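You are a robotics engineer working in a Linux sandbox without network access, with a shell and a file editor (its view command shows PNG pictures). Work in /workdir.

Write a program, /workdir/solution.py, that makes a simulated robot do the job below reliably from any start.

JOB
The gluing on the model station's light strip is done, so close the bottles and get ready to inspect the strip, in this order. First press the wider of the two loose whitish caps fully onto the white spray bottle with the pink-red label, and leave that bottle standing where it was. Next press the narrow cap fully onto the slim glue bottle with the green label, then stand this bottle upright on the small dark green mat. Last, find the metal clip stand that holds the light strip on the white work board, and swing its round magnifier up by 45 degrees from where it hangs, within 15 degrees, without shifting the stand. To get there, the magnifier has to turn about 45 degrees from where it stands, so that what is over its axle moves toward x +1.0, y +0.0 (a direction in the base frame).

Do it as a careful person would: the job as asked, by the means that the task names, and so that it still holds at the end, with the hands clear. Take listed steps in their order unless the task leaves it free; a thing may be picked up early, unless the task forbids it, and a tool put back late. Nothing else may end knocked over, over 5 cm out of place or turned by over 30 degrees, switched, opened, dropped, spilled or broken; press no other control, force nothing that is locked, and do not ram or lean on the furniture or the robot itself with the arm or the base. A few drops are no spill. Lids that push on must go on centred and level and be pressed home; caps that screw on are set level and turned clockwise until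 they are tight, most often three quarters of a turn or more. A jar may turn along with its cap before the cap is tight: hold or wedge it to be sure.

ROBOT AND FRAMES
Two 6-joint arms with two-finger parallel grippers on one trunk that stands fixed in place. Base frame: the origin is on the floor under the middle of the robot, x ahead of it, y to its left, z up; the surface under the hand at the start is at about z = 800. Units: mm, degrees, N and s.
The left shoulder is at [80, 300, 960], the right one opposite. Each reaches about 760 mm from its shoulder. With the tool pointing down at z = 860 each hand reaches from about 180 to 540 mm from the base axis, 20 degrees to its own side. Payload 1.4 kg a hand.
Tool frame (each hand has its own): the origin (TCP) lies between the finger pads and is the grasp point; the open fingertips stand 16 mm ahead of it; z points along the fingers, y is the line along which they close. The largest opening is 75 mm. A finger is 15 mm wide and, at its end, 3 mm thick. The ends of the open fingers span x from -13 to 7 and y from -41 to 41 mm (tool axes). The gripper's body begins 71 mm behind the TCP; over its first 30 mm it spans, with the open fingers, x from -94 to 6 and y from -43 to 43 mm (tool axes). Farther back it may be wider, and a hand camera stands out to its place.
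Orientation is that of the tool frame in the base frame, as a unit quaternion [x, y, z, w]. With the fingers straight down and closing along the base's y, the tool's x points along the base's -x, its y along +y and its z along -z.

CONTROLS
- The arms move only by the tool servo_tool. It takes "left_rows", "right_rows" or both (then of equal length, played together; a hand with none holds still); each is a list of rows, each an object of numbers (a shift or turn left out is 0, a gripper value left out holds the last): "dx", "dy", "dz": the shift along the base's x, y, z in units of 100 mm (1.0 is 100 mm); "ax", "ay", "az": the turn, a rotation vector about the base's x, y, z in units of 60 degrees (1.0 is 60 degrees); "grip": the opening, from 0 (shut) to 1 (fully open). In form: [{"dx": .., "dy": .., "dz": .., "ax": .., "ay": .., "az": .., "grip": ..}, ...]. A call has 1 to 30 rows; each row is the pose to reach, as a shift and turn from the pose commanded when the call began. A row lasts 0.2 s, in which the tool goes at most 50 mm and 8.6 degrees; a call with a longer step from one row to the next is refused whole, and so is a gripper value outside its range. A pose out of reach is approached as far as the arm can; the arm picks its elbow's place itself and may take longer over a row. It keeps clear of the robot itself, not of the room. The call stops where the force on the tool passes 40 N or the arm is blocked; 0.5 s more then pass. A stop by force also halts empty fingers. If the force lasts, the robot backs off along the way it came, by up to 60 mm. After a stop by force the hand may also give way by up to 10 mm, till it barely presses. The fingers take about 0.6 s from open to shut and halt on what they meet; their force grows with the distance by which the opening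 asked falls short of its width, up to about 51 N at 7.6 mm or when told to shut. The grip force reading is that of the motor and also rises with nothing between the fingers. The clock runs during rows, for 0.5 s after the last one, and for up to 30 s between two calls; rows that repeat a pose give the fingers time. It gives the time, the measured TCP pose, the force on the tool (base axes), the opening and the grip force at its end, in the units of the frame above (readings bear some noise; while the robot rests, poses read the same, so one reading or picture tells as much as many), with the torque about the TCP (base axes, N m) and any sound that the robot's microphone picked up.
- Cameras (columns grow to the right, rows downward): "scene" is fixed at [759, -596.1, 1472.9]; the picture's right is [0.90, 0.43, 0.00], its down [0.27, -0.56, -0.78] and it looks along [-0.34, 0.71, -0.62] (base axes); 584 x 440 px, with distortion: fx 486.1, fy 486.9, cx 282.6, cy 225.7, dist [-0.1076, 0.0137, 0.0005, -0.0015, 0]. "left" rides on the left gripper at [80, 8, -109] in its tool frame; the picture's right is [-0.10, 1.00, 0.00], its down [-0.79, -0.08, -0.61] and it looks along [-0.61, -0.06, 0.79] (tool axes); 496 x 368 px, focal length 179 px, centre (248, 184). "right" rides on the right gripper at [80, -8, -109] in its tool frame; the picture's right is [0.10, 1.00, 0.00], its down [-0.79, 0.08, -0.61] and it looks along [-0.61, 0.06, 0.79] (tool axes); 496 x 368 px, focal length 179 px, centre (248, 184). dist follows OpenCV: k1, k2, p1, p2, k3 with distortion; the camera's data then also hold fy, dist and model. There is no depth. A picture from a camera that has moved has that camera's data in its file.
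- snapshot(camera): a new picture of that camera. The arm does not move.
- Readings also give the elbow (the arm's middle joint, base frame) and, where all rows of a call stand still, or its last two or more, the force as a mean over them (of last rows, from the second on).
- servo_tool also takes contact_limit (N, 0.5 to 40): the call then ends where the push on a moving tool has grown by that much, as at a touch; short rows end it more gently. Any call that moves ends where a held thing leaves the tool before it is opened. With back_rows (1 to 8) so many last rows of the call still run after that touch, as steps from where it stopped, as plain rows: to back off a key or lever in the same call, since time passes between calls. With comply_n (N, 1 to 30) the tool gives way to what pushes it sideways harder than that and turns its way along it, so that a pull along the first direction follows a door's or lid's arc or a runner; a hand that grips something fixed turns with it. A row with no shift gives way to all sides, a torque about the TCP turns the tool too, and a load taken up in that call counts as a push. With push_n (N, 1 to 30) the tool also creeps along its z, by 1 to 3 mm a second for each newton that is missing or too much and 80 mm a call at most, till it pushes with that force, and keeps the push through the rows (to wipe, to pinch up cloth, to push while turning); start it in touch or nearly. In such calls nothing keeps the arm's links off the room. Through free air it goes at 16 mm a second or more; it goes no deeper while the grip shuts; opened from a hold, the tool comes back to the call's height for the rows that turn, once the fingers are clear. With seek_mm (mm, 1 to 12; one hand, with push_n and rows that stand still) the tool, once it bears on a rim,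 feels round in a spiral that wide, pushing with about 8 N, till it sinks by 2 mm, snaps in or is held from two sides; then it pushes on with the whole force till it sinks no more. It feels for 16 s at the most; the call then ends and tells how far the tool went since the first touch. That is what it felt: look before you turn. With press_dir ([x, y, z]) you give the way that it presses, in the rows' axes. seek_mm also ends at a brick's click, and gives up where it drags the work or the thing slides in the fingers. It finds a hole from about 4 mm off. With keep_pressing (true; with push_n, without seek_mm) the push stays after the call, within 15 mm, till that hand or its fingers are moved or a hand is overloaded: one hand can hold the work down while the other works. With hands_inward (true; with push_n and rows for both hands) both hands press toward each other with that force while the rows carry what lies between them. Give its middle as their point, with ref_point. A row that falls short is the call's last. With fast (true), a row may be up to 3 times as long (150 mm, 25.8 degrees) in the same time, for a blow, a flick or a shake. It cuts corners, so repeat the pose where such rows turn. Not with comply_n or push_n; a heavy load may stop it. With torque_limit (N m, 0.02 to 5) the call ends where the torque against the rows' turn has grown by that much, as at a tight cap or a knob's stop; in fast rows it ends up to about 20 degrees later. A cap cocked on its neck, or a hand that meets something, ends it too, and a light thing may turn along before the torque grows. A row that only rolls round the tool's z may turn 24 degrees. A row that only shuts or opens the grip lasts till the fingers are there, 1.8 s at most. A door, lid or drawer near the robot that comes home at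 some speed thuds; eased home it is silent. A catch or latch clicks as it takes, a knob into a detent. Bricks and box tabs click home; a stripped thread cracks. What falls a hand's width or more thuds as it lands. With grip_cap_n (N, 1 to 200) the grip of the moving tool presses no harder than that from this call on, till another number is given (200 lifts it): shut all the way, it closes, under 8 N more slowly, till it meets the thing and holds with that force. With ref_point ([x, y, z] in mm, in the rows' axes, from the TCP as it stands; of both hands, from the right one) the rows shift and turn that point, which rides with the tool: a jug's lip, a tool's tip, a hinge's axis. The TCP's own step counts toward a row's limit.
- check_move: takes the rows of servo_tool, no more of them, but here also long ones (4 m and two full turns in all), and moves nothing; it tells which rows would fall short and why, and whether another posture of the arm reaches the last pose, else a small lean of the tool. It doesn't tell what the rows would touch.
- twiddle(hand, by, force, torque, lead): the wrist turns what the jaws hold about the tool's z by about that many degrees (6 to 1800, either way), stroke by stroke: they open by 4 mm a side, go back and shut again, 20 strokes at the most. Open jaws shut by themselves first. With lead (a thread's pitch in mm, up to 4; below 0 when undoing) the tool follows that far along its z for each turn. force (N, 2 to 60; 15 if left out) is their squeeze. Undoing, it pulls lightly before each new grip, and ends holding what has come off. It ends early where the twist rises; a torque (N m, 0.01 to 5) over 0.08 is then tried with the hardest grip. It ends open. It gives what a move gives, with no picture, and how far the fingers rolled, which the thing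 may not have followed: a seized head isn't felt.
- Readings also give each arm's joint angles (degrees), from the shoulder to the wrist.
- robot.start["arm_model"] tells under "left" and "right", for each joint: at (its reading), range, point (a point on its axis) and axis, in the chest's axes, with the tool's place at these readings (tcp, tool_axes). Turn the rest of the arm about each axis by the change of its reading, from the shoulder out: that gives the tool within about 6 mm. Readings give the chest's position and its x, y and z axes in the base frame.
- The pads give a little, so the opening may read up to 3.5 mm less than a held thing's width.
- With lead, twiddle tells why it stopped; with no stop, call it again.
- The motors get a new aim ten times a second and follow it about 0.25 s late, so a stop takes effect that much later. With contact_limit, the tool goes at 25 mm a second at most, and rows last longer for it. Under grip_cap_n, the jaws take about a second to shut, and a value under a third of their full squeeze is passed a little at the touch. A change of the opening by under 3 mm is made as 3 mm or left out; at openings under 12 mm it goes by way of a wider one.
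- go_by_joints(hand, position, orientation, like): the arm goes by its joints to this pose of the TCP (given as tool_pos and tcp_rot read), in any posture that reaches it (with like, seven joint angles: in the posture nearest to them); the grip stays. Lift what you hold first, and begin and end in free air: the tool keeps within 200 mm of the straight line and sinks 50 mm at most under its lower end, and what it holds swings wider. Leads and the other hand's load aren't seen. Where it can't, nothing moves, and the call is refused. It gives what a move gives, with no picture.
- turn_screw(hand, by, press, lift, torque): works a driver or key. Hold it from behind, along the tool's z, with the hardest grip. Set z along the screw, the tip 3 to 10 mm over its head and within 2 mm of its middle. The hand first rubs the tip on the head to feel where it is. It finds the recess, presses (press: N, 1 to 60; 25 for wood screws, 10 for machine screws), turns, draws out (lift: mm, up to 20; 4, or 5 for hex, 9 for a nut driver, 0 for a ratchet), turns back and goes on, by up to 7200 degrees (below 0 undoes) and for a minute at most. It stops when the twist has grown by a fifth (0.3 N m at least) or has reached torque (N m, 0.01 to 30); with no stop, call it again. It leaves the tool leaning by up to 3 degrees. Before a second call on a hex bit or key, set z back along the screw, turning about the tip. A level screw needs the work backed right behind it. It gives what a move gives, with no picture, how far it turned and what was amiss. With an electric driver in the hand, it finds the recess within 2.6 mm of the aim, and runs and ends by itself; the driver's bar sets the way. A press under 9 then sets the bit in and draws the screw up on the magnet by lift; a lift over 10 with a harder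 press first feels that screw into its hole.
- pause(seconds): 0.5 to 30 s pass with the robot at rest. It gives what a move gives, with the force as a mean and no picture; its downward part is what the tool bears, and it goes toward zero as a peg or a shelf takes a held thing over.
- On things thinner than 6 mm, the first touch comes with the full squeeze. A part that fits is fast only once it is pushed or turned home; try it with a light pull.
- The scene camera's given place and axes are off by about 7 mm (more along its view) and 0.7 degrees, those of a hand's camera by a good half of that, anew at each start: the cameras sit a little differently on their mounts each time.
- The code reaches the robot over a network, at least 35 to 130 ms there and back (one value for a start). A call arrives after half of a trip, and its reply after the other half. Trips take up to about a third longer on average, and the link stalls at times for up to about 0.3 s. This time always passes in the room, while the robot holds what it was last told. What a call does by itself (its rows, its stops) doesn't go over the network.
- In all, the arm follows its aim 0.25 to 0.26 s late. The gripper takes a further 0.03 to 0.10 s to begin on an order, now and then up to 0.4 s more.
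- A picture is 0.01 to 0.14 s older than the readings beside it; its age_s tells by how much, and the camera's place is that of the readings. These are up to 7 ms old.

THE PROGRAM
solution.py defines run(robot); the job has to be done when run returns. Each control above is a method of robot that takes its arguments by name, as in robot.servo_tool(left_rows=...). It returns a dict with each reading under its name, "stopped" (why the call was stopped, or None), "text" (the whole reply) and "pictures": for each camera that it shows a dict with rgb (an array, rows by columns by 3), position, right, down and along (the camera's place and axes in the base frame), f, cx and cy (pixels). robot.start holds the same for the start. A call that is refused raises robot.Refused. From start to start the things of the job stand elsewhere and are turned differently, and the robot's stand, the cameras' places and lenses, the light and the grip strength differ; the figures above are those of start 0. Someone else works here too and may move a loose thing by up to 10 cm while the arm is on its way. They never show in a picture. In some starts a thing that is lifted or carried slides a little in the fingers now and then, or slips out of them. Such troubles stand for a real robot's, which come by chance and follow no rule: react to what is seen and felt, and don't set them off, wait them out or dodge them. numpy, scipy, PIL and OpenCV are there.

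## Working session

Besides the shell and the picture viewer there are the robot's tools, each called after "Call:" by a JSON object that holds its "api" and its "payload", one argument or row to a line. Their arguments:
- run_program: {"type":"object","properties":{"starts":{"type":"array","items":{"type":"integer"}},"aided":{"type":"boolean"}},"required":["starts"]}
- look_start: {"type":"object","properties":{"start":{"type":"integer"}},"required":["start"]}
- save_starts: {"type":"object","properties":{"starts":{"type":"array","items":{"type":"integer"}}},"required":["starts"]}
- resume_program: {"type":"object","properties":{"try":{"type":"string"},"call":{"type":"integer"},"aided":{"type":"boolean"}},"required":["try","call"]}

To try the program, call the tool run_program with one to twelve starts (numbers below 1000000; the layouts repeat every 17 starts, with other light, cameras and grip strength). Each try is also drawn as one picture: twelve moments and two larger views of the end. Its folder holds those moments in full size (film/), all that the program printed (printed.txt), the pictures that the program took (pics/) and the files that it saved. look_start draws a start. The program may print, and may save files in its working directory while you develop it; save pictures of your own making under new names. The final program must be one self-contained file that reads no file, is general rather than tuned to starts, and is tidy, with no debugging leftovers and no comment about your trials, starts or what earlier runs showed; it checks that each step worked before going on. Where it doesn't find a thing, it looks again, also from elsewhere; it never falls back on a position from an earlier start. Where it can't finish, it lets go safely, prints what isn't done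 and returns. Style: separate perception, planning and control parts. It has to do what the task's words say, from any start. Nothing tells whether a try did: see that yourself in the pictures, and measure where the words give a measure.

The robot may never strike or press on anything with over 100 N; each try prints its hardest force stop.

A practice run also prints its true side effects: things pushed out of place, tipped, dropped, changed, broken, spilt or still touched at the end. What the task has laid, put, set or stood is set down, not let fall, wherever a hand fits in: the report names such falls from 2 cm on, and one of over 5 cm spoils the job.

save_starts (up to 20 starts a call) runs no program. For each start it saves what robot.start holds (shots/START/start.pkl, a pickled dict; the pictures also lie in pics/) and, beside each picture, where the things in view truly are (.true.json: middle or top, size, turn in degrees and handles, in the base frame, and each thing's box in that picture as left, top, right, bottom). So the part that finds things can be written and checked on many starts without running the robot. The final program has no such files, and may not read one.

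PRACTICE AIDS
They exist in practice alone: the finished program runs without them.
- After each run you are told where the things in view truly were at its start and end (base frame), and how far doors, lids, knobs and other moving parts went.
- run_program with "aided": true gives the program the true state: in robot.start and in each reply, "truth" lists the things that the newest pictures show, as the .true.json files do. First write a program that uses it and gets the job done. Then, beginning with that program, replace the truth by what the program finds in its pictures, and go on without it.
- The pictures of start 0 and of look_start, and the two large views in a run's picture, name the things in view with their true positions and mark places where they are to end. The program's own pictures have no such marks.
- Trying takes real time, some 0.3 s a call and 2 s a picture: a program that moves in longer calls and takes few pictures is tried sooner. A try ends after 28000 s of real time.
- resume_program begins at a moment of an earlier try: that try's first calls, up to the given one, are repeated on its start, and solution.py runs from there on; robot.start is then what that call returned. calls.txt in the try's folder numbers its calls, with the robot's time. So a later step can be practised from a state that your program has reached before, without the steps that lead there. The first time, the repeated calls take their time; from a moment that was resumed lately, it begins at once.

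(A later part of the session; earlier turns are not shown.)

```bash
cd /workdir && cat src/22_fit.py && cat tools/e10.py tools/sw.sh tools/build.sh tools/tr.sh
```

```text
def find_edges(view, image, pixels, normals, reach):
    """Along each normal, the offset to the steepest fall of the image near the pixel, and that fall."""
    steps = np.arange(-reach - 1, reach + 1.01, 0.25)
    lines = pixels[:, None] + steps[:, None] * normals[:, None]
    sideways = (normals @ [[0, 1], [-1, 0]])[:, None]
    profile = sum(sample(image, lines + k * sideways) for k in (-0.7, 0, 0.7)) / 3
    fall = profile[:, :-4] - profile[:, 4:]
    left, middle, right, steps = fall[:, :-2], fall[:, 1:-1], fall[:, 2:], steps[3:-3]
    merit = np.where((middle >= left) & (middle > right), middle * np.exp(-0.5 * (steps / reach) ** 2), -1)
    best = (np.arange(len(pixels)), merit.argmax(1))
    offset = steps[best[1]] + 0.125 * (left - right)[best] / np.minimum((left - 2 * middle + right)[best], -1e-6)
    found = (merit[best] > 0) & view.sees(pixels)
    return np.where(found, offset, 0), np.where(found, middle[best], 0)


def shift_jacobian(view, points, normals):
    """Pixels moved along the normals for each millimetre that the points shift."""
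    moved = view.project(points[:, None] + 1e-3 * np.eye(3)) - view.project(points)[:, None]
    return (moved * normals[:, None]).sum(-1) / 1e-3


def robust_step(jacobian, offsets, strengths, reach, prior_sd, prior_step):
    """One outlier-proof least-squares step: the step, each edge's weight, and the covariance."""
    prior = (0.5 / np.asarray(prior_sd)) ** 2
    step = np.zeros(jacobian.shape[1])
    for width in (reach, reach / 2, reach / 3, reach / 3, reach / 3):
        misfit = (offsets - jacobian @ step) / max(0.6, width)
        weights = np.clip((strengths - 2.5) / 6, 0, 1) / (1 + misfit ** 2) ** 2
        information = jacobian.T @ (jacobian * weights[:, None]) + np.diag(prior)
        step = np.linalg.solve(information, jacobian.T @ (weights * offsets) + prior * prior_step)
    return step, weights, 0.25 * np.linalg.inv(information)


def best_shift(view, slope, points, normals, shifts):
    """The shift of an outline that lays it best on falling edges, and its score."""
    scores = []
    for batch in np.array_split(shifts, 1 + len(shifts) // 2000):
        values, visible = view.lookup(slope, view.project(points + batch[:, None]))
        scores.append(-((values * normals).sum(-1) * visible).sum(1) / np.maximum(visible.sum(1), 0.6 * len(points)))
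    scores = np.concatenate(scores)
    return shifts[scores.argmax()], float(scores.max())


def search_grid(view, centre, reach):
    """Shifts up to reach: a pixel and a half apart across the line of sight, four percent apart along it."""
    sight = centre - view.position
    across = unit(np.cross(sight, view.rotation[:, 1]))
    ticks = span(reach, 1.5 * view.scale_at(centre))
    axes = [across, unit(np.cross(across, sight)), unit(sight)]
    return lattice(ticks, ticks, span(reach, 0.04 * length(sight))) @ axes


def coarse_outline(view, body):
    step = max(1.5 * view.scale_at(body.middle), body.shape.height / 20)
    points, normals = body.shape.outline(body.foot, body.axis, view.position, step)
    return points, view.flatten(normals)


def fit_body(view, guess, search=0.0, tilt_sd=2.0, shift_sd=(30.0, 30.0, 30.0)):
    """Fit a pale body's outline to a picture, starting within search mm of it."""
    shape, middle, axis, swell = guess.shape, guess.middle, guess.axis, 0.0
    for reach in (search, search / 4) if search else ():
        outline = coarse_outline(view, Body(shape, middle - axis * shape.height / 2, axis))
        middle = middle + best_shift(view, view.slope, *outline, search_grid(view, middle, reach))[0]
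    for reach in (4, 3, 3, 2, 2, 1.5, 1.5):
        step = max(1.5 * view.scale_at(middle), shape.height / 150)
        points, normals = shape.outline(middle - axis * shape.height / 2, axis, view.position, step)
        normals = view.flatten(normals)
        pixels = view.project(points) + swell * normals
        offsets, strengths = find_edges(view, view.pale, pixels, normals, reach)
        shifting = shift_jacobian(view, points, normals)
        jacobian = np.c_[shifting, np.radians(np.cross(points - middle, shifting)), np.ones(len(points))]
        prior_sd = [*shift_sd, tilt_sd, tilt_sd, tilt_sd, 0.15]
        back = np.r_[guess.middle - middle, np.degrees(np.cross(axis, guess.axis)), -swell]
        change, weights, covariance = robust_step(jacobian, offsets, strengths, reach, prior_sd, back)
        middle, axis, swell = middle + change[:3], turn(change[3:6]) @ axis, swell + change[6]
    visible = view.sees(pixels)
    quality = weights.sum() / max(visible.sum(), 0.4 * len(pixels))
    found = Body(shape, middle - axis * shape.height / 2, axis, quality, visible.mean(), covariance[3:5, 3:5])
    found.uv, found.w = pixels, weights  # DEV
    return found


def fit_base(view, known):
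    """Fit a standing bottle by its base alone, for a camera so low that the rest stands before the room's clutter."""
    view = view.copy()
    view.cover(np.vstack([known.point(height) + circle(known.shape.radius + 15, UP, 12) for height in (45, 130)]))
    ticks = span(10, view.scale_at(known.foot))
    shift = best_shift(view, view.slope, *coarse_outline(view, known), lattice(ticks, ticks, [0.0]))[0]
    return fit_body(view, Body(known.shape, known.foot + shift, UP), tilt_sd=0.1, shift_sd=(10.0, 10.0, 0.1))


def scan_bench(view, shape, middle, reach, tile=50.0):
    """The best match of a standing shape in each tile of the bench around a point, best first."""
    matches = []
    for offset in lattice(span(reach[0] - tile / 2, tile), span(reach[1] - tile / 2, tile), [0.0]):
        body = Body(shape, level(middle) + offset + BENCH_HEIGHT * UP, UP)
        if view.depth(body.middle) > 60 and np.all(np.abs(view.project(body.middle) - view.centre) < 0.6 * view.size):
            ticks = span(tile / 2, max(1.1 * view.scale_at(body.middle), 1.3))
            shift, score = best_shift(view, view.slope, *coarse_outline(view, body), lattice(ticks, ticks, [0.0]))
            matches.append(Body(shape, body.foot + shift, UP, score))
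    return sorted(matches, key=lambda match: -match.quality)


def locate(views, shape, middle=BENCH_MIDDLE, reach=BENCH_REACH):
    """The place of a standing shape on which these pictures agree best, or None; and its match in each."""
    scans = [scan_bench(view, shape, middle, reach) for view in views]
    best, best_support = None, 0.05
    for candidate in [match for scan in scans for match in scan[:4]]:
        near = [next((match for match in scan if length(match.foot - candidate.foot) < 30), None) for scan in scans]
        support = sum(view.share_seen(match) * max(match.quality - 0.45, -0.15) / view.scale_at(match.middle)
                      for view, match in zip(views, near) if match)
        if 2 * support > best_support:
            best, best_support = near, 2 * support
    if best is None:
        return None, []
    matches = [match if match and match.quality > 0.4 else None for match in best]
    weights = [(match.quality - 0.4) / view.scale_at(match.middle) for view, match in zip(views, matches) if match]
    foot = np.average([match.foot for match in matches if match], 0, weights)
    return Body(shape, foot, UP, best_support), matches


def refind(view, known, reach):
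    """A body that stands within reach of its known place, measured anew; or None."""
    for match in scan_bench(view, known.shape, known.foot, (reach, reach))[:3]:
        if match.quality > 0.3:
            body = fit_body(view, match, search=12.0, tilt_sd=4.0 if known.shape.height > 50 else 1.0)
            if body.quality > 0.45 and body.seen > 0.4 and abs(body.foot[2] - BENCH_HEIGHT) < 35:
                return body
    return None


def find_any_bottle(view, shapes):
    """The bottle that a picture shows best, measured in full; or None."""
    matches = [match for shape in shapes if shape.height > 50
               for match in scan_bench(view, shape, BENCH_MIDDLE, BENCH_REACH)[:1]]
    bottles = [fit_body(view, match, search=25.0, tilt_sd=4.0) for match in matches]
    bottles = [bottle for bottle in bottles if bottle.quality > 0.55 and bottle.seen > 0.7 and bottle.tilt < 10
               and abs(bottle.foot[2] - BENCH_HEIGHT) < 35]
    return min(bottles, key=lambda bottle: np.trace(bottle.tilt_covariance), default=None)


def measure_cap_gap(view, bottle, closure):
    """How far above its seat the cap is on a bottle, and how well that matches the picture."""
    cap = Body(closure.cap, bottle.point(closure.seat), bottle.axis)
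    points, normals = cap.shape.outline(cap.foot, cap.axis, view.position, view.scale_at(cap.middle))
    upper = (points - cap.foot) @ cap.axis > 0.3 * cap.shape.height
    points, normals = points[upper], view.flatten(normals[upper])
    gaps = np.arange(-4.0, 28.0, 0.25)
    pixels = view.project(points + gaps[:, None, None] * cap.axis)
    scores = -((sample(view.slope, pixels) * normals).sum(-1) * view.sees(pixels)).mean(1)
    return float(gaps[scores.argmax()]), float(scores.max())


def mat_evidence(view, points):
    """For a grid of points: 1 where the picture is dark green, -1 where it is plainly not, else about 0."""
    pixels = view.project(points)
    red, green, blue = np.moveaxis(cv2.medianBlur(sample(view.colour, pixels), 5), -1, 0)
    mat_green = (green - red > 7) & (green - blue > -3) & (green < 80)
    return (np.where(mat_green, 1.0, np.where(green < 45, -0.1, -1.0)) * view.sees(pixels)).astype(np.float32)


def find_mat(view, cell=4.0):
    """The small dark green mat, or None."""
    xs, ys = span(BENCH_REACH[0] + 120, cell), span(BENCH_REACH[1] + 80, cell)
    points = (BENCH_MIDDLE + lattice(xs, ys, [MAT_THICKNESS])).reshape(len(xs), len(ys), 3)
    evidence = mat_evidence(view, points)
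    ticks = span(length(MAT_SIZE) / 2, cell)
    best, best_score = None, 0.45
    for yaw in range(-90, 90, 3):
        mat = Mat(np.zeros(3), heading(yaw + 90), heading(yaw))
        inside = np.all(np.abs(lattice(ticks, ticks, [0.0]) @ np.c_[mat.along, mat.across]) < np.divide(MAT_SIZE, 2), 1)
        scores = cv2.filter2D(evidence, -1, inside.reshape(len(ticks), -1) / inside.sum(), borderType=0)
        if scores.max() > best_score:
            best_score = scores.max()
            best = Mat(points[scores > best_score - 0.01].mean(0), mat.along, mat.across)
    return best


def line_field(view):
    """At each pixel, the doubled direction across lines and edges of either sign, scaled by how distinct they are."""
    tones = cv2.GaussianBlur(np.log(view.colour + 20), (0, 0), 0.6)
    gx, gy = cv2.Sobel(tones, cv2.CV_32F, 1, 0) / 8, cv2.Sobel(tones, cv2.CV_32F, 0, 1) / 8
    tensor = np.dstack([(gx * gx - gy * gy).mean(-1), (2 * gx * gy).mean(-1), (gx * gx + gy * gy).mean(-1)])
    tensor = cv2.GaussianBlur(tensor, (0, 0), 1.0)
    return tensor[..., :2] / (tensor[..., 2:] + 0.03 ** 2)


def ring_scores(view, field, middles, normal, count=48):
    """For each middle, how well lines in the picture follow the rim of the magnifier's lens."""
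    rim = circle(LENS_RADIUS, normal, count) + 0.4 * RING_THICKNESS * normal
    scores = []
    for batch in np.array_split(middles, 1 + len(middles) // 5000):
        pixels = view.project(batch[:, None] + rim)
        along = unit(np.roll(pixels, 1, 1) - np.roll(pixels, -1, 1))
        across = np.stack([along[..., 1] ** 2 - along[..., 0] ** 2, -2 * along[..., 0] * along[..., 1]], -1)
        visible = view.sees(pixels)
        agreement = (sample(field, pixels) * across).sum(-1) * visible
        scores.append(agreement.sum(1) / np.maximum(visible.sum(1), 0.8 * count))
    return np.concatenate(scores)


def fit_ring(view, guess, search):
    """The magnifier near a guess, at the same angle, and its score."""
    field = line_field(view)
    middles = guess.middle + search_grid(view, guess.middle, search)
    middle = middles[ring_scores(view, field, middles, guess.normal).argmax()]
    middles = middle + search_grid(view, middle, 20 * view.scale_at(middle)) / 4
    scores = ring_scores(view, field, middles, guess.normal, 96)
    weights = np.maximum(scores - 0.9 * scores.max(), 0) + 1e-9
    return Magnifier(guess.hinge + weights @ middles / weights.sum() - guess.middle, guess.angle), float(scores.max())


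def find_magnifier(views, around, reach=(150.0, 180.0), cell=3.0):
    """The place of the hanging magnifier near a point on which these pictures agree best, and its score."""
    ticks = span(reach[0], cell), span(reach[1], cell), RING_HEIGHT + span(20, 5.0)
    middles, total = level(around) + lattice(*ticks), 0.0
    for view in views:
        scores = ring_scores(view, line_field(view), middles, RING_NORMAL, 32) * (view.depth(middles) > 120)
        total = total + maximum_filter(scores.reshape([len(tick) for tick in ticks]), (3, 3, 1))
    guess = Magnifier(middles[total.argmax()] - RING_ARM)
    fits = [fit_ring(view, guess, 8.0) for view in views]
    return Magnifier(np.mean([ring.hinge for ring, _ in fits], 0)), float(np.mean([score for _, score in fits]))


def measure_swing(view, hinge):
    """The magnifier's angle about a known hinge, and the score of that match."""
    field = line_field(view)
    best = []
    for angle in np.arange(-6.0, 80.0, 2.0):
        ring = Magnifier(hinge, angle)
        outward = unit(ring.middle - hinge)
        shifts = lattice(span(6, 1.5), span(6, 1.5), [-1.2, 0, 1.2]) @ [outward, HINGE_AXIS, np.cross(HINGE_AXIS, outward)]
        best.append((float(ring_scores(view, field, ring.middle + shifts, ring.normal).max()), angle))
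    score, angle = max(best)
    return angle, score

def do(self):
    for arm in self.arms: arm.slide(level(arm.pose[0]) + LOOKOUT_HEIGHT * UP, tool_rotation(0, 10), step=20.0)
    self.find_station(); self.raise_magnifier()
Job.do=do
for d in runs/$1*; do echo == $d; grep -E 'follow|swing|shut|found ring|PRINT' $d/trace.txt | grep -v ' fit ' | awk '/follow/{n++; if(n>4 && n%3!=1 && n<15) next; if(n<4) next} {print}' | sed -E 's/  */ /g; s/\[ /[/g; s/\.00//g; s/np.float64//' | cut -c1-130; done
#!/bin/bash
cd /workdir
if [ "$1" = final ]; then cat src/*.py | grep -v '# DEV' > solution.py; else cat src/*.py tools/hooks.py $1 > solution.py; fi
python -c "import ast;ast.parse(open('/workdir/solution.py').read())" && wc -l solution.py
#!/bin/bash
# usage: tr.sh run from to [regex]
f=$(ls -d /workdir/runs/$1*|head -1)/trace.txt
awk -v a=${2:-0} -v b=${3:-9999} '$1>=a && $1<=b' $f | grep -E "${4:-.}" | sed -E 's/  */ /g; s/\[ /[/g; s/\.0([],])/\1/g; s/ (close|survey|stand_on_mat|find_station|raise_magnifier)\/[a-z_\/]*$//' | cut -c1-170 | head -${5:-90}
```

```bash
cd /workdir && bash tools/build.sh tools/e10.py && tail -30 solution.py
```

```text
1606 solution.py
hook(globals(),'measure_cap_gap',lambda r,v,b,c:P('GAP',c.cap.name,'%.2f %.2f'%r,tstate(c.cap.name),tstate(c.bottle.name)))
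hook(Job,'lower_cap',lambda r,j,a,c,ro,ah:P('LOWER',c.cap.name,ah,r))
hook(Job,'press',lambda r,j,a,c:P('PRESS',c.cap.name,r,a.sounds))
hook(Arm,'shut',lambda r,a,f:P('shut',a.name,'w',a.opening,'f',LG.log[-1][1][a.name+'_finger_force']))
def _slide(r,a,p,rot=None,**k):
    P('   slide',a.name,'miss',a.pose[0]-p,*((a.held.name,a.load.foot,'w',a.opening,tstate(a.held.name)) if a.held is not None else ()))
hook(Arm,'slide',_slide)
hook(Arm,'travel',lambda r,a,g,*x:P('go',a.name,g[0],'yaw %.0f pitch %.0f'%(yaw_of(g[1][:,2]),angle_between(g[1][:,2],-UP)),'miss',a.pose[0]-g[0],'rows',len(LG.args[-1][1][a.name+'_rows']),'t',LG.log[-1][1].get('time')))
def _follow(r,a,poses,**k):
    if 'swing' in LG.log[-1][0] and 'magnifier' in LG.T:
        s=LG.T.get('helping-hands stand',{}); c=np.array(s.get('centre',[0,0,0])); _follow.c=getattr(_follow,'c',c) if s else c
        P('   follow','miss',a.pose[0]-poses[-1][0],'w',a.opening,'ring',LG.T['magnifier']['now'],'stand',c-_follow.c,s.get('yaw'),s.get('tilt'),'pz',LG.T['magnifier']['pivot'][2]-881,'rot',turn_of(a.pose[1]@poses[-1][1].T))
        if not s: del _follow.c
hook(Arm,'follow',_follow)
JOB=None
def run(robot):
    global LG,JOB
    LG=Logger(robot); t0=_time.process_time()
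    try:
        JOB=Job(LG); JOB.do()
    except Exception:
        print(traceback.format_exc()[-1500:])
    finally:
        P('cpu',_time.process_time()-t0,'time',LG.log[-1][1].get('time'))
        LG.save(); open('trace.txt','w').write('\n'.join(_out)+'\n')

def do(self):
    for arm in self.arms: arm.slide(level(arm.pose[0]) + LOOKOUT_HEIGHT * UP, tool_rotation(0, 10), step=20.0)
    self.find_station(); self.raise_magnifier()
Job.do=do
```

Call:
{"api": "run_program", "payload": {
  "starts": [17,5,12,4],
  "aided": true
}}

```text
start 17: the program ran to its end; ended at 81 s after 51 calls; force stops 0; side effects: none; picture: runs/022_start17/film.png
truly, at the start (base frame, mm): glue activator bottle middle [414.0, -14.0, 852.0], turned -167.0 degrees; instant glue bottle middle [475.0, 125.0, 847.0], turned 54.0 degrees; small craft mat middle [654.0, -22.0, 803.0], turned -90.0 degrees; magnifier middle [669.0, 135.0, 856.0], turned to -0.2 degrees (shut -5.0, open 95.0); glue cap middle [490.0, 230.0, 811.0], turned -90.0 degrees; spray cap middle [500.0, -110.0, 814.0], turned -90.0 degrees; activator spray button middle [414.0, -14.0, 915.0], slid to -0.0 (shut 0.0, open 5.0); notched model roof middle [670.0, 400.0, 810.0], turned -84.0 degrees; spare-clamp wing nut middle [739.0, 219.0, 863.0], turned to -0.0 degrees (shut -180.0, open 90.0); model entrance steps middle [630.0, 560.0, 806.0], turned -86.0 degrees; magnifier wing nut middle [725.0, 131.0, 886.0], turned to 0.0 degrees (shut -180.0, open 90.0); model wall panel middle [510.0, -650.0, 801.0], turned -90.0 degrees; stand cross bar middle [750.0, 147.0, 876.0], turned to -0.0 degrees (shut -60.0, open 60.0); helping-hands stand middle [750.0, 136.0, 851.0], turned -91.0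 degrees; green circuit board middle [725.0, 502.0, 801.0], turned -98.0 degrees; pliers handle middle [744.0, -114.0, 828.0], turned to 34.0 degrees (shut 0.0, open 50.0)
truly, at the end (base frame, mm): glue activator bottle middle [414.0, -14.0, 852.0], turned -167.0 degrees; instant glue bottle middle [475.0, 125.0, 847.0], turned 54.0 degrees; small craft mat middle [654.0, -22.0, 803.0], turned -90.0 degrees; magnifier middle [674.0, 129.0, 906.0], turned to 40.0 degrees (shut -5.0, open 95.0); glue cap middle [490.0, 230.0, 811.0], turned -90.0 degrees; magnifier wing nut middle [736.0, 129.0, 893.0], turned to 0.0 degrees (shut -180.0, open 90.0); spare clamp pin middle [728.0, 217.0, 851.0], turned to -0.0 degrees (shut -50.0, open 50.0); spare-clamp wing nut middle [739.0, 218.0, 863.0], turned to 0.0 degrees (shut -180.0, open 90.0); stand cross bar middle [753.0, 147.0, 876.0], turned to -0.1 degrees (shut -60.0, open 60.0); helping-hands stand middle [754.0, 136.0, 851.0], turned -88.0 degrees; clip arm middle [772.0, 77.0, 921.0], turned to -0.1 degrees (shut -60.0, open 60.0); wired light strip middle [785.0, 70.0, 947.0], turned -93.0 degrees; activator spray button middle [414.0, -14.0, 915.0], slid to -0.0 (shut 0.0, open 5.0); notched model roof middle [670.0, 400.0, 810.0], turned -84.0 degrees; blue strip lead middle [761.0, 12.0, 847.0]; masking tape roll middle [856.0, 98.0, 848.0], turned -132.0 degrees
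truly, parts that move: magnifier turns from -5 (shut) to 95 (open) degrees: -0.2 at the start, -0.2 to 40 on the way, 40 at the end; activator spray button slides from 0 (shut) to 5 (open) mm: -0 at the start, -0 to -0 on the way, -0 at the end; spare-clamp wing nut turns from -180 (shut) to 90 (open) degrees: -0 at the start, -0 to -0 on the way, 0 at the end; magnifier wing nut turns from -180 (shut) to 90 (open) degrees: 0 at the start, 0 to 0 on the way, 0 at the end; stand cross bar turns from -60 (shut) to 60 (open) degrees: -0 at the start, -0.1 to -0 on the way, -0.1 at the end; pliers handle turns from 0 (shut) to 50 (open) degrees: 34 at the start, 34 to 34 on the way, 34 at the end; clip wing nut turns from -180 (shut) to 90 (open) degrees: 0 at the start, 0 to 0 on the way, 0 at the end; clip arm turns from -60 (shut) to 60 (open) degrees: -0 at the start, -0.1 to -0 on the way, -0.1 at the end

start 5: the program ran to its end; ended at 74 s after 48 calls; force stops 0; side effects: none; picture: runs/022_start5/film.png
truly, at the start (base frame, mm): glue activator bottle middle [385.0, 63.0, 852.0], turned -121.0 degrees; instant glue bottle middle [451.0, 4.0, 847.0], turned -77.0 degrees; small craft mat middle [604.0, -72.0, 803.0], turned -90.0 degrees; magnifier middle [619.0, 85.0, 856.0], turned to -0.2 degrees (shut -5.0, open 95.0); glue cap middle [440.0, 180.0, 811.0], turned -90.0 degrees; spray cap middle [450.0, -160.0, 814.0], turned -90.0 degrees; activator spray button middle [385.0, 63.0, 915.0], slid to -0.0 (shut 0.0, open 5.0); notched model roof middle [620.0, 350.0, 810.0], turned -84.0 degrees; model entrance steps middle [580.0, 510.0, 806.0], turned -86.0 degrees; spare clamp pin middle [679.0, 169.0, 851.0], turned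 to -0.0 degrees (shut -50.0, open 50.0); spare-clamp wing nut middle [689.0, 169.0, 863.0], turned to -0.0 degrees (shut -180.0, open 90.0); green circuit board middle [675.0, 452.0, 801.0], turned -98.0 degrees; pliers handle middle [694.0, -164.0, 828.0], turned to 34.0 degrees (shut 0.0, open 50.0); magnifier wing nut middle [675.0, 81.0, 886.0], turned to 0.0 degrees (shut -180.0, open 90.0); long-nose pliers middle [732.0, -171.0, 828.0], turned 63.0 degrees; stand cross bar middle [700.0, 97.0, 876.0], turned to -0.0 degrees (shut -60.0, open 60.0)
truly, at the end (base frame, mm): glue activator bottle middle [385.0, 63.0, 852.0], turned -121.0 degrees; instant glue bottle middle [451.0, 4.0, 847.0], turned -77.0 degrees; small craft mat middle [604.0, -72.0, 803.0], turned -90.0 degrees; magnifier middle [623.0, 82.0, 909.0], turned to 43.0 degrees (shut -5.0, open 95.0); activator spray button middle [385.0, 63.0, 915.0], slid to -0.0 (shut 0.0, open 5.0); glue cap middle [440.0, 180.0, 811.0], turned -90.0 degrees; spare clamp pin middle [681.0, 167.0, 851.0], turned to -0.0 degrees (shut -50.0, open 50.0); spare-clamp wing nut middle [691.0, 168.0, 863.0], turned to 0.0 degrees (shut -180.0, open 90.0); stand cross bar middle [702.0, 96.0, 876.0], turned to -0.4 degrees (shut -60.0, open 60.0); helping-hands stand middle [703.0, 85.0, 851.0], turned -90.0 degrees; clip arm middle [718.0, 25.0, 921.0], turned to -0.1 degrees (shut -60.0, open 60.0); crocodile clip middle [727.0, 23.0, 927.0], turned to -0.1 degrees (shut 0.0, open 26.0); wired light strip middle [730.0, 17.0, 947.0], turned -96.0 degrees; notched model roof middle [620.0, 350.0, 810.0], turned -84.0 degrees; blue strip lead middle [705.0, -39.0, 846.0]; spray cap middle [450.0, -160.0, 814.0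], turned -90.0 degrees
truly, parts that move: magnifier turns from -5 (shut) to 95 (open) degrees: -0.2 at the start, -0.2 to 43 on the way, 43 at the end; activator spray button slides from 0 (shut) to 5 (open) mm: -0 at the start, -0 to -0 on the way, -0 at the end; spare clamp pin turns from -50 (shut) to 50 (open) degrees: -0 at the start, -0 to -0 on the way, -0 at the end; spare-clamp wing nut turns from -180 (shut) to 90 (open) degrees: -0 at the start, -0 to -0 on the way, 0 at the end; pliers handle turns from 0 (shut) to 50 (open) degrees: 34 at the start, 34 to 34 on the way, 34 at the end; magnifier wing nut turns from -180 (shut) to 90 (open) degrees: 0 at the start, 0 to 0 on the way, 0 at the end; stand cross bar turns from -60 (shut) to 60 (open) degrees: -0 at the start, -0.4 to -0 on the way, -0.4 at the end; clip wing nut turns from -180 (shut) to 90 (open) degrees: 0 at the start, 0 to 0 on the way, 0 at the end

start 12: the program ran to its end; ended at 79 s after 48 calls; force stops 0; side effects: none; picture: runs/022_start12/film.png
truly, at the start (base frame, mm): glue activator bottle middle [452.0, -108.0, 852.0], turned -90.0 degrees; instant glue bottle middle [328.0, 183.0, 847.0], turned -126.0 degrees; small craft mat middle [554.0, -22.0, 803.0], turned -90.0 degrees; magnifier middle [569.0, 135.0, 856.0], turned to -0.2 degrees (shut -5.0, open 95.0); glue cap middle [390.0, 230.0, 811.0], turned -90.0 degrees; activator spray button middle [452.0, -108.0, 915.0], slid to -0.0 (shut 0.0, open 5.0); spray cap middle [400.0, -110.0, 814.0], turned -90.0 degrees; notched model roof middle [570.0, 400.0, 810.0], turned -84.0 degrees; spare clamp pin middle [629.0, 219.0, 851.0], turned to -0.0 degrees (shut -50.0, open 50.0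); spare-clamp wing nut middle [639.0, 219.0, 863.0], turned to -0.0 degrees (shut -180.0, open 90.0); magnifier wing nut middle [625.0, 131.0, 886.0], turned to 0.0 degrees (shut -180.0, open 90.0); stand cross bar middle [650.0, 147.0, 876.0], turned to -0.0 degrees (shut -60.0, open 60.0); helping-hands stand middle [650.0, 136.0, 851.0], turned -91.0 degrees; bar wing nut middle [663.0, 154.0, 879.0], turned to -0.0 degrees (shut -180.0, open 90.0); model entrance steps middle [530.0, 560.0, 806.0], turned -86.0 degrees; pliers handle middle [644.0, -114.0, 828.0], turned to 34.0 degrees (shut 0.0, open 50.0)
truly, at the end (base frame, mm): glue activator bottle middle [452.0, -108.0, 852.0], turned -90.0 degrees; instant glue bottle middle [328.0, 183.0, 847.0], turned -126.0 degrees; small craft mat middle [554.0, -22.0, 803.0], turned -90.0 degrees; magnifier middle [571.0, 132.0, 905.0], turned to 39.8 degrees (shut -5.0, open 95.0); glue cap middle [390.0, 230.0, 811.0], turned -90.0 degrees; magnifier wing nut middle [634.0, 130.0, 893.0], turned to 0.0 degrees (shut -180.0, open 90.0); spare clamp pin middle [629.0, 218.0, 851.0], turned to -0.0 degrees (shut -50.0, open 50.0); spare-clamp wing nut middle [640.0, 218.0, 863.0], turned to 0.0 degrees (shut -180.0, open 90.0); stand cross bar middle [652.0, 147.0, 876.0], turned to -0.1 degrees (shut -60.0, open 60.0); bar wing nut middle [665.0, 155.0, 879.0], turned to -0.0 degrees (shut -180.0, open 90.0); clip wing nut middle [651.0, 87.0, 895.0], turned to 0.0 degrees (shut -180.0, open 90.0); helping-hands stand middle [652.0, 136.0, 851.0], turned -90.0 degrees; clip arm middle [668.0, 77.0, 921.0], turned to -0.1 degrees (shut -60.0, open 60.0); crocodile clip middle [678.0, 74.0, 927.0], turned to -0.1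 degrees (shut 0.0, open 26.0); wired light strip middle [680.0, 69.0, 947.0], turned -95.0 degrees; notched model roof middle [570.0, 400.0, 810.0], turned -84.0 degrees
truly, parts that move: magnifier turns from -5 (shut) to 95 (open) degrees: -0.2 at the start, -0.2 to 39.8 on the way, 39.8 at the end; activator spray button slides from 0 (shut) to 5 (open) mm: -0 at the start, -0 to -0 on the way, -0 at the end; spare clamp pin turns from -50 (shut) to 50 (open) degrees: -0 at the start, -0 to -0 on the way, -0 at the end; spare-clamp wing nut turns from -180 (shut) to 90 (open) degrees: -0 at the start, -0 to -0 on the way, 0 at the end; magnifier wing nut turns from -180 (shut) to 90 (open) degrees: 0 at the start, 0 to 0 on the way, 0 at the end; stand cross bar turns from -60 (shut) to 60 (open) degrees: -0 at the start, -0.1 to -0 on the way, -0.1 at the end; bar wing nut turns from -180 (shut) to 90 (open) degrees: -0 at the start, -0 to -0 on the way, -0 at the end; pliers handle turns from 0 (shut) to 50 (open) degrees: 34 at the start, 34 to 34 on the way, 34 at the end

start 4: the program ran to its end; ended at 83 s after 54 calls; force stops 0; side effects: none; picture: runs/022_start4/film.png
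truly, at the start (base frame, mm): glue activator bottle middle [385.0, -43.0, 852.0], turned -61.0 degrees; instant glue bottle middle [512.0, 81.0, 847.0], turned 51.0 degrees; small craft mat middle [654.0, -122.0, 803.0], turned -90.0 degrees; magnifier middle [669.0, 35.0, 856.0], turned to -0.2 degrees (shut -5.0, open 95.0); spray cap middle [500.0, -210.0, 814.0], turned -90.0 degrees; glue cap middle [490.0, 130.0, 811.0], turned -90.0 degrees; activator spray button middle [385.0, -43.0, 915.0], slid to -0.0 (shut 0.0, open 5.0); notched model roof middle [670.0, 300.0, 810.0], turned -84.0 degrees; model entrance steps middle [630.0, 460.0, 806.0], turned -86.0 degrees; green circuit board middle [725.0, 402.0, 801.0], turned -98.0 degrees; pliers handle middle [744.0, -214.0, 828.0], turned to 34.0 degrees (shut 0.0, open 50.0); long-nose pliers middle [782.0, -221.0, 828.0], turned 63.0 degrees; yellow strip lead middle [765.0, -151.0, 881.0]; solder reel middle [801.0, 391.0, 815.0], turned -70.0 degrees; blue strip lead middle [754.0, -88.0, 846.0]; soldering iron middle [802.0, 485.0, 842.0], turned -90.0 degrees
truly, at the end (base frame, mm): glue activator bottle middle [385.0, -43.0, 852.0], turned -61.0 degrees; instant glue bottle middle [512.0, 81.0, 847.0], turned 51.0 degrees; small craft mat middle [654.0, -122.0, 803.0], turned -90.0 degrees; magnifier middle [666.0, 36.0, 906.0], turned to 40.4 degrees (shut -5.0, open 95.0); magnifier wing nut middle [728.0, 34.0, 893.0], turned to 0.0 degrees (shut -180.0, open 90.0); glue cap middle [490.0, 130.0, 811.0], turned -90.0 degrees; spare clamp pin middle [723.0, 122.0, 851.0], turned to -0.0 degrees (shut -50.0, open 50.0); spare-clamp wing nut middle [734.0, 122.0, 863.0], turned to 0.0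 degrees (shut -180.0, open 90.0); stand cross bar middle [746.0, 51.0, 876.0], turned to -0.1 degrees (shut -60.0, open 60.0); helping-hands stand middle [746.0, 40.0, 851.0], turned -90.0 degrees; clip arm middle [762.0, -20.0, 921.0], turned to -0.1 degrees (shut -60.0, open 60.0); crocodile clip middle [772.0, -22.0, 927.0], turned to -0.1 degrees (shut 0.0, open 26.0); wired light strip middle [774.0, -27.0, 947.0], turned -95.0 degrees; notched model roof middle [670.0, 300.0, 810.0], turned -84.0 degrees; blue strip lead middle [754.0, -85.0, 846.0]; yellow strip lead middle [764.0, -147.0, 880.0]
truly, parts that move: magnifier turns from -5 (shut) to 95 (open) degrees: -0.2 at the start, -0.2 to 40.4 on the way, 40.4 at the end; activator spray button slides from 0 (shut) to 5 (open) mm: -0 at the start, -0 to -0 on the way, -0 at the end; pliers handle turns from 0 (shut) to 50 (open) degrees: 34 at the start, 34 to 34 on the way, 34 at the end; magnifier wing nut turns from -180 (shut) to 90 (open) degrees: 0 at the start, 0 to 0 on the way, 0 at the end; stand cross bar turns from -60 (shut) to 60 (open) degrees: -0 at the start, -0.1 to -0 on the way, -0.1 at the end; clip arm turns from -60 (shut) to 60 (open) degrees: -0 at the start, -0.1 to -0 on the way, -0.1 at the end; crocodile clip turns from 0 (shut) to 26 (open) degrees: -0.1 at the start, -0.1 to -0.1 on the way, -0.1 at the end; spare clamp pin turns from -50 (shut) to 50 (open) degrees: -0 at the start, -0 to -0 on the way, -0 at the end
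```

```bash
cd /workdir && for d in runs/022*; do echo == $d; grep -E 'follow|swing|shut|found ring|PRINT' $d/trace.txt | grep -v ' fit ' | sed -E 's/  */ /g; s/\[ /[/g; s/\.00//g; s/np.float64//; s/ raise_magnifier.*//' | cut -c1-140 | tail -n +5; done
```

```text
== runs/022_start12
27 follow miss [-0.9 0.6 1.4] w 75 ring -0.20 stand [0. 0. 0.] -91 0 pz 0 rot [-0. 0. -0.]
28 shut left w 59 f 9.90
29 follow miss [1.7 2.3 -0.5] w 59 ring 1.80 stand [0. 0. 0.] -91 0 pz 0 rot [0.3 -0.8 0.1]
30 follow miss [-0.2 2.2 -0.1] w 59 ring 6.40 stand [-1. 0. 0.] -91 0 pz 0 rot [0.7 0.2 0.3]
31 follow miss [-0.1 1.6 0.9] w 59 ring 10.30 stand [-1. 0. 0.] -91 1 pz 0 rot [0.2 0.4 0.4]
32 follow miss [-0. 1. -0.1] w 59 ring 13.10 stand [0. 0. 1.] -91 1 pz 0 rot [0.2 -0.1 0.3]
33 follow miss [-0.3 0.9 -0.4] w 59 ring 16.90 stand [0. 0. 1.] -91 1 pz 1 rot [-0.1 0.2 0.3]
34 follow miss [0. 1.1 -1.2] w 59 ring 20.10 stand [0. 0. 1.] -90 2 pz 1 rot [0.1 0.5 -0.1]
35 follow miss [0.3 0.6 -0.5] w 59 ring 24 stand [1. 0. 1.] -90 2 pz 1 rot [-0. 0.5 0.1]
36 follow miss [-0.5 0.2 -1.2] w 59 ring 27.60 stand [1. -1. 1.] -90 2 pz 1 rot [0.3 0.4 0.2]
37 follow miss [-1. 0.7 -1. ] w 59 ring 31.40 stand [1. 0. 1.] -90 2 pz 1 rot [-0.2 0.4 0.1]
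38 follow miss [-0.6 0.8 -0.6] w 59 ring 34.30 stand [1. -1. 1.] -90 2 pz 1 rot [0. 0.2 -0.2]
40 follow miss [0.4 1.5 -5.3] w 75 ring 33 stand [1. -1. 0.] -90 0 pz 0 rot [0.3 0.6 0.2]
41 shut left w 59.30 f 12.30
42 follow miss [-0.8 0.6 0.1] w 59.40 ring 35.40 stand [1. 0. 1.] -90 1 pz 1 rot [0.3 0. -0.1]
43 follow miss [-0.7 0.1 -0.1] w 59.30 ring 39.80 stand [2. 0. 0.] -90 0 pz 0 rot [0.2 0.2 -0.1]
46 follow miss [0.3 1.3 -4.5] w 75 ring 39.80 stand [2. 0. 0.] -90 0 pz 0 rot [0.4 0.4 0.2]
48 swing ((38.0), 0.7525267862495086) true 39.80
== runs/022_start17
27 follow miss [-0.1 -0. 2.8] w 75 ring -0.20 stand [0. 0. 0.] -91 0 pz 0 rot [0. -0.1 -0. ]
28 shut left w 58.80 f 14.20
29 follow miss [0.2 0.8 0.1] w 58.80 ring 2.90 stand [0. 0. 0.] -92 0 pz 0 rot [0.4 -0.1 0.1]
30 follow miss [1.4 1.9 0.1] w 59 ring 6.50 stand [1. 0. 0.] -91 0 pz 0 rot [0.3 0. 0.1]
31 follow miss [0.3 -0.8 0.4] w 58.80 ring 9.90 stand [1. -1. 0.] -91 0 pz 0 rot [0.2 -0.3 -0. ]
32 follow miss [0.6 0.7 1.2] w 58.80 ring 14.10 stand [2. -1. 0.] -91 0 pz 0 rot [0.2 0.1 0.3]
34 follow miss [-1. -0.6 -3.9] w 74.80 ring 14.10 stand [2. -1. 0.] -91 0 pz 0 rot [0.3 0.2 -0. ]
35 shut left w 59.60 f 13.10
36 follow miss [0.1 -0.3 -0.9] w 59.60 ring 16.60 stand [1. -1. 0.] -89 0 pz 0 rot [0.2 -0.2 -0. ]
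37 follow miss [-1.4 0.1 0.3] w 59.60 ring 20.80 stand [0. -1. 0.] -89 0 pz 0 rot [0.2 0.3 -0.1]
38 follow miss [-0.4 -0.4 0.5] w 59.60 ring 23.60 stand [2. -1. 0.] -89 0 pz 0 rot [0.1 -0. -0.1]
39 follow miss [-0.6 -0.5 0.3] w 59.60 ring 27.50 stand [2. -1. 0.] -88 0 pz 0 rot [-0.2 0.2 -0. ]
40 follow miss [0.3 -0.5 -0.2] w 59.60 ring 30.50 stand [4. 0. 0.] -88 0 pz 0 rot [-0.2 0.1 0.1]
41 follow miss [-0.4 -0.3 -0.9] w 59.60 ring 33.50 stand [4. 0. 0.] -88 0 pz 0 rot [0. -0.1 -0.1]
43 follow miss [-1.3 -0.2 -5.8] w 75 ring 33.50 stand [4. 0. 0.] -88 0 pz 0 rot [0.3 0.6 -0.2]
44 shut left w 59.60 f 10.90
45 follow miss [-1.9 0.2 -0.1] w 59.60 ring 36.80 stand [3. 0. 0.] -88 0 pz 0 rot [0.1 0.3 -0.1]
46 follow miss [-1.4 -0.4 0.9] w 59.60 ring 40 stand [4. 0. 0.] -88 0 pz 0 rot [0. 0.3 0.1]
49 follow miss [-0.2 0. -3.8] w 74.60 ring 40 stand [4. 0. 0.] -88 0 pz 0 rot [0.2 0.7 -0.1]
51 swing ((40.0), 0.7597234866146225) true 40
== runs/022_start4
27 follow miss [-0.1 -1.4 3.7] w 75 ring -0.20 stand [0. 0. 0.] -91 0 pz 0 rot [0.1 -0.2 0. ]
28 shut left w 59.40 f 12.20
29 follow miss [1.7 2.1 -1.4] w 59.40 ring 2.20 stand [0. 0. 0.] -90 0 pz 0 rot [0.6 -0.3 0.3]
30 follow miss [0.3 1.8 -0.2] w 59.40 ring 5.90 stand [-2. 0. 0.] -91 0 pz 0 rot [0.4 -0.5 0.3]
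31 follow miss [0.4 0.6 1.1] w 59.60 ring 10.20 stand [-2. 0. 0.] -90 0 pz 0 rot [0.3 0. 0.1]
33 follow miss [-1.7 -0.4 -6.8] w 74.50 ring 10.20 stand [-2. 0. 0.] -91 0 pz 0 rot [0.3 0.9 -0.3]
34 shut left w 59.60 f 13.10
35 follow miss [-2.1 0.3 -1.1] w 59.60 ring 13.60 stand [-4. 1. 0.] -90 0 pz 0 rot [0.3 0.3 -0.2]
36 follow miss [-0.4 0.9 -0.5] w 59.60 ring 15 stand [-3. 1. 1.] -90 2 pz 1 rot [0.4 -0. -0.1]
37 follow miss [-0.3 -0.2 0.9] w 59.60 ring 19.60 stand [-3. 1. 1.] -89 1 pz 1 rot [0.2 0.1 0.4]
38 follow miss [-0.5 0.6 -0. ] w 59.60 ring 23.60 stand [-2. 1. 0.] -89 1 pz 0 rot [0.1 0.1 -0.1]
39 follow miss [-0.8 0.6 -0.4] w 59.60 ring 28.10 stand [-2. 1. 0.] -89 0 pz 0 rot [-0.2 0.2 -0.1]
41 follow miss [-1.6 -0. -7. ] w 74.50 ring 28.10 stand [-2. 1. 0.] -89 0 pz 0 rot [0.4 0.8 -0. ]
42 shut left w 59.40 f 12.40
43 follow miss [-3.1 1.2 -0.5] w 59.40 ring 31.70 stand [-4. 2. 0.] -90 0 pz 0 rot [0.2 0.5 -0. ]
44 follow miss [-0.8 1. 0.9] w 59.40 ring 32.50 stand [-3. 2. 1.] -90 2 pz 1 rot [0.2 0.3 0.1]
45 follow miss [-0.6 0.6 0.4] w 59.40 ring 37.10 stand [-2. 2. 1.] -90 1 pz 1 rot [0.3 0.1 -0.2]
47 follow miss [-2.3 0. -9.9] w 75 ring 37.10 stand [-2. 2. 0.] -90 0 pz 0 rot [0.5 1.7 -0.2]
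48 shut left w 59.40 f 11.90
49 follow miss [-1.3 -2.1 1.5] w 59.40 ring 39.70 stand [-3. 4. 0.] -90 0 pz 0 rot [0.4 -0.1 -0.4]
52 follow miss [-1.3 -0.3 -5.5] w 75 ring 40.40 stand [-4. 4. 0.] -90 0 pz 0 rot [0.2 0.9 0. ]
54 swing ((40.0), 0.7721685852414734) true 40.40
== runs/022_start5
27 follow miss [-0.9 0.4 0.1] w 75 ring -0.20 stand [0. 0. 0.] -91 0 pz 0 rot [-0.1 -0.3 -0.3]
28 shut left w 60.10 f 14
29 follow miss [0.8 2.1 -0.1] w 60.10 ring 2.90 stand [0. 0. 0.] -91 0 pz 0 rot [0.4 -0.2 0.3]
30 follow miss [1.2 2. 0.5] w 60.10 ring 6.60 stand [0. 0. 0.] -91 0 pz 0 rot [0.2 -0.3 0.1]
31 follow miss [1.2 1.4 1. ] w 60.10 ring 10.30 stand [0. 0. 0.] -91 0 pz 0 rot [0.3 -0.4 0.5]
32 follow miss [0.9 1.1 1.2] w 60.10 ring 14.20 stand [0. -1. 0.] -91 0 pz 0 rot [0. -0.3 0.1]
33 follow miss [1.3 0.7 1.4] w 60.10 ring 18 stand [1. -1. 0.] -91 0 pz 0 rot [-0.1 -0.3 0. ]
34 follow miss [1.3 0.5 1. ] w 60.10 ring 21.40 stand [0. -1. 0.] -91 0 pz 0 rot [-0.1 -0.6 0.2]
35 follow miss [1.4 0.6 2.1] w 60.10 ring 25.90 stand [0. -1. 0.] -91 0 pz 0 rot [-0.2 0.1 -0. ]
37 follow miss [-1.4 0.3 -4.9] w 75 ring 25.90 stand [0. -1. 0.] -91 0 pz 0 rot [0.3 0.6 -0. ]
38 shut left w 59.90 f 13.80
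39 follow miss [-1.7 0.6 0.4] w 59.90 ring 29.50 stand [-1. 0. 0.] -91 0 pz 0 rot [0.2 0.3 0.1]
40 follow miss [-0.8 0.5 1.1] w 59.90 ring 32.30 stand [0. -1. 0.] -91 0 pz 0 rot [0.4 0. 0.1]
41 follow miss [0.3 0.4 0.7] w 59.90 ring 36 stand [2. -1. 0.] -91 0 pz 0 rot [0.2 -0.3 -0.2]
42 follow miss [1.1 0.2 1.3] w 59.90 ring 39.90 stand [3. -1. 0.] -91 1 pz 0 rot [-0.2 -0. 0. ]
43 follow miss [1.3 -0. 1.2] w 59.90 ring 43 stand [3. -1. 0.] -90 1 pz 0 rot [-0.2 -0.7 0.3]
46 follow miss [0.7 1.1 -4.3] w 74.90 ring 43 stand [3. -1. 0.] -90 0 pz 0 rot [0.1 0.5 -0.1]
48 swing ((44.0), 0.7296046862163014) true 43
```

```bash
cd /workdir && grep -n -E 'LOWER|PRESS|GAP|ALIGN' runs/017_start0/trace.txt | sed -E 's/  */ /g' | cut -c1-200; cat tools/hooks.py | head -75
```

```text
55:36 ALIGN wide cap est-true [0.2 0.4 1. ] est [-1.9 -0.7 18.5] held [ 9.3 0. 24.5]
60:38 ALIGN wide cap est-true [0.3 0.2 0. ] est [0.1 0.7 9.6] held [ 9.3 0. 24.5]
65:40 ALIGN wide cap est-true [0.9 0.3 0.6] est [-1.3 0.6 4.1] held [ 9.3 0. 24.5]
70:42 ALIGN wide cap est-true [0.1 0.2 0.3] est [ 1.2 -0.2 4.9] held [ 9.4 0. 24.6]
76:47 LOWER wide cap 0.00 True
82:52 PRESS wide cap False []
87:54 ALIGN wide cap est-true [0. 0.3 0.7] est [-2.2 -0.6 8.3] held [ 9.4 0. 24.6]
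92:56 ALIGN wide cap est-true [0.7 0.2 0.9] est [-0.2 -0.6 7.5] held [ 9.4 0. 24.6]
97:58 ALIGN wide cap est-true [ 0.1 -0.3 1.1] est [ 3.8 -0.6 7.6] held [ 9.3 0. 24.5]
101:61 LOWER wide cap 3.00 False
106:63 ALIGN wide cap est-true [-0.3 0.3 1.7] est [ 0.6 -0.3 11.3] held [ 9.3 0. 24.4]
111:65 ALIGN wide cap est-true [-0.2 0.1 0.9] est [-2.6 -0.3 8.5] held [ 9.4 0. 24.5]
117:70 LOWER wide cap -3.00 True
128:79 PRESS wide cap True ['snap']
131:82 GAP wide cap -4.00 0.94 ([414.0, -14.0, 912.0], 0) ([414.0, -14.0, 852.0], 0)
162:101 ALIGN narrow cap est-true [-1.8 0.2 0.9] est [ 0.6 2.1 18.6] held [ 6.5 0. 20.3]
167:103 ALIGN narrow cap est-true [-2.1 -0.6 0.4] est [ 0.9 -0.6 9.1] held [ 6.6 0. 20.5]
172:105 ALIGN narrow cap est-true [-1.5 -0.1 0.2] est [ 0.7 -0.6 2.9] held [ 6.6 0. 20.5]
176:108 LOWER narrow cap 0.00 True
186:116 PRESS narrow cap True ['snap']
189:119 GAP narrow cap -0.25 0.93 ([475.0, 125.0, 888.0], 0) ([475.0, 125.0, 847.0], 0)


# ---------------- DEV hooks
import pickle, traceback, time as _time, sys as _sys
np.set_printoptions(precision=1,suppress=True,linewidth=220)
TN={'spray bottle':'glue activator bottle','glue bottle':'instant glue bottle','wide cap':'spray cap','narrow cap':'glue cap'}
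class Logger:
    def __init__(s,robot):
        s._r=robot; s.start=robot.start; s.Refused=robot.Refused; s.log=[('start',robot.start)]; s.T={}; s.args=[None]; s.views=[]; s.ev=[]; s._t(robot.start); s.fresh=set()
    def _t(s,rep):
        if rep.get('truth') is not None: s.fresh={t['name'] for t in rep['truth']}
        for t in rep.get('truth') or []: s.T[t['name']]=t
    def __getattr__(s,n):
        f=getattr(s._r,n)
        def call(**kw):
            st=[fr.name for fr in traceback.extract_stack()[:-1] if fr.name not in('<lambda>','wrapped','call','play','follow')]
            tag='/'.join(st[st.index('do')+1:]) if 'do' in st else ''
            tag=tag.replace('attempt/','')
            rep=f(**kw); s._t(rep); s.log.append((f'{len(s.log)} {tag}',rep)); s.args.append((n,kw))
            if rep.get('heard') or rep.get('stopped'): P('  !!',tag,'heard',rep.get('heard'),'stopped',rep.get('stopped'))
            return rep
        return call
    def true(s,n):
        t=s.T.get(TN.get(n,n))
        if t is None: return np.full(3,np.nan)
        return np.array([*t['centre'][:2],t['foot_top_z'][0]],float) if 'foot_top_z' in t else np.array(t['centre'])
    def save(s): pickle.dump(s.log,open('log.pkl','wb')); pickle.dump(s.args,open('args.pkl','wb')); pickle.dump(s.views,open('views.pkl','wb')); pickle.dump(s.ev,open('ev.pkl','wb'))
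LG=None
_out=[]
def P(*a): _out.append(' '.join([str(len(LG.log)-1)]+[('%.2f'%x if isinstance(x,(float,np.floating)) else str(x)) for x in a]))
_print=print
def print(*a): P('PRINT',*a); _print(len(LG.log)-1,*a)
def hook(owner,name,after):
    f=getattr(owner,name) if not isinstance(owner,dict) else owner[name]
    def wrapped(*a,**k):
        r=f(*a,**k); after(r,*a,**k); return r
    if isinstance(owner,dict): owner[name]=wrapped
    else: setattr(owner,name,wrapped)
def B(b): return None if b is None else dict(name=b.name,foot=b.foot,axis=b.axis,q=b.quality,seen=b.seen,h=b.shape.height)
def tstate(n):
    t=LG.T.get(TN.get(n,n),{}); return (t.get('centre'),t.get('tilt'))
def _look(v,a):
    LG.views.append(dict(call=len(LG.log)-1,tag=LG.log[-1][0],arm=a.name,position=v.position,rotation=v.rotation,pose=a.pose,opening=a.opening,held=B(a.held),hidden=np.packbits(v.hidden),T=dict(LG.T),bodies={k:B(b) for k,b in JOB.bench.bodies.items()},joints=a.joints,offsets=a.offsets.copy()))
hook(Arm,'look',_look)
hook(Job,'scene_view',lambda v,j:LG.views.append(dict(call=len(LG.log)-1,tag=LG.log[-1][0],arm='scene',position=v.position,rotation=v.rotation,hidden=np.packbits(v.hidden),T=dict(LG.T))))
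hook(Arm,'learn_plumb',lambda r,a,v,b:P('   plumb',a.name,b.name,'tilt',np.degrees(b.axis[:2]),'off',a.offsets[3:]))
def _fit(r,v,g,**k):
    P('   fit',r.name,r.foot,'err',r.foot-LG.true(r.name),'moved',r.foot-g.foot,'tilt %.1f q %.2f seen %.2f'%(r.tilt,r.quality,r.seen),'d %.0f'%v.depth(r.middle),LG.log[-1][0].split(' ')[-1])
    LG.ev.append(('fit',len(LG.log)-1,B(r),k))
hook(globals(),'fit_body',_fit)
hook(Bench,'locate_all',lambda r,b,v:[P('located',n,x.foot,'err',x.foot-LG.true(n),'support',x.quality) for n,x in b.bodies.items()]+[P('missing',r)])
hook(globals(),'find_mat',lambda r,v,**k:P('mat',r and (r.middle,r.middle-LG.true('small craft mat'),yaw_of(r.across))))
hook(globals(),'fit_ring',lambda r,v,g,s:P('   ring',r[0].middle,'err',r[0].middle-LG.true('magnifier'),'score',r[1]))
hook(globals(),'find_magnifier',lambda r,*a:P('found ring err',r[0].middle-LG.true('magnifier'),'score',r[1]))
hook(globals(),'measure_swing',lambda r,v,h:P('swing',r,'true',LG.T['magnifier']['now'] if 'magnifier' in LG.T else None))
hook(globals(),'plan_capping',lambda r,*a:P('plan capping',r[0].name,r[1]))
hook(globals(),'plan_carry',lambda r,*a:P('plan carry',r[0].name,r[1]))
def _push(r,a,pose,lead,f):
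    n=a.held.name; b={'wide cap':'spray bottle','narrow cap':'glue bottle'}[n]; u=unit(level(pose[1][:,2])); F=np.array([u,np.cross(UP,u),UP])
    P('   push',f,'at',F@(a.load.foot-JOB.bench.bodies[b].point(98 if n=='wide cap' else 77)),'w',a.opening,'F',np.array(LG.log[-1][1].get(a.name+'_mean force',[0,0,0])),tstate(n),tstate(b))
hook(Arm,'push',_push)
def _meas(r,j,a,name,*x,**k):
    if a.held is not None and a.held.name in('wide cap','narrow cap') and LG.T:
        u=unit(level(a.pose[1][:,2])); F=np.array([u,np.cross(UP,u),UP]); H={'wide cap':28,'narrow cap':22.6}[a.held.name]
        c=np.array(LG.T[TN[a.held.name]]['centre']); b=np.array(LG.T[TN[name]]['centre'])*[1,1,0]+[0,0,800]
        e=F@((a.load.point(H/2)-r.foot)-(c-b)); P('ALIGN',a.held.name,'est-true',e,'est',F@(a.load.foot-r.point(r.shape.height)),'held',a.held.foot); LG.ev.append(('align',len(LG.log)-1,a.held.name,e,F,c-b))
hook(Job,'measure',_meas)
hook(globals(),'measure_cap_gap',lambda r,v,b,c:P('GAP',c.cap.name,'%.2f %.2f'%r,tstate(c.cap.name),tstate(c.bottle.name)))
hook(Job,'lower_cap',lambda r,j,a,c,ro,ah:P('LOWER',c.cap.name,ah,r))
hook(Job,'press',lambda r,j,a,c:P('PRESS',c.cap.name,r,a.sounds))
hook(Arm,'shut',lambda r,a,f:P('shut',a.name,'w',a.opening,'f',LG.log[-1][1][a.name+'_finger_force']))
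def _slide(r,a,p,rot=None,**k):
    P('   slide',a.name,'miss',a.pose[0]-p,*((a.held.name,a.load.foot,'w',a.opening,tstate(a.held.name)) if a.held is not None else ()))
hook(Arm,'slide',_slide)
hook(Arm,'travel',lambda r,a,g,*x:P('go',a.name,g[0],'yaw %.0f pitch %.0f'%(yaw_of(g[1][:,2]),angle_between(g[1][:,2],-UP)),'miss',a.pose[0]-g[0],'rows',len(LG.args[-1][1][a.name+'_rows']),'t',LG.log[-1][1].get('time')))
```

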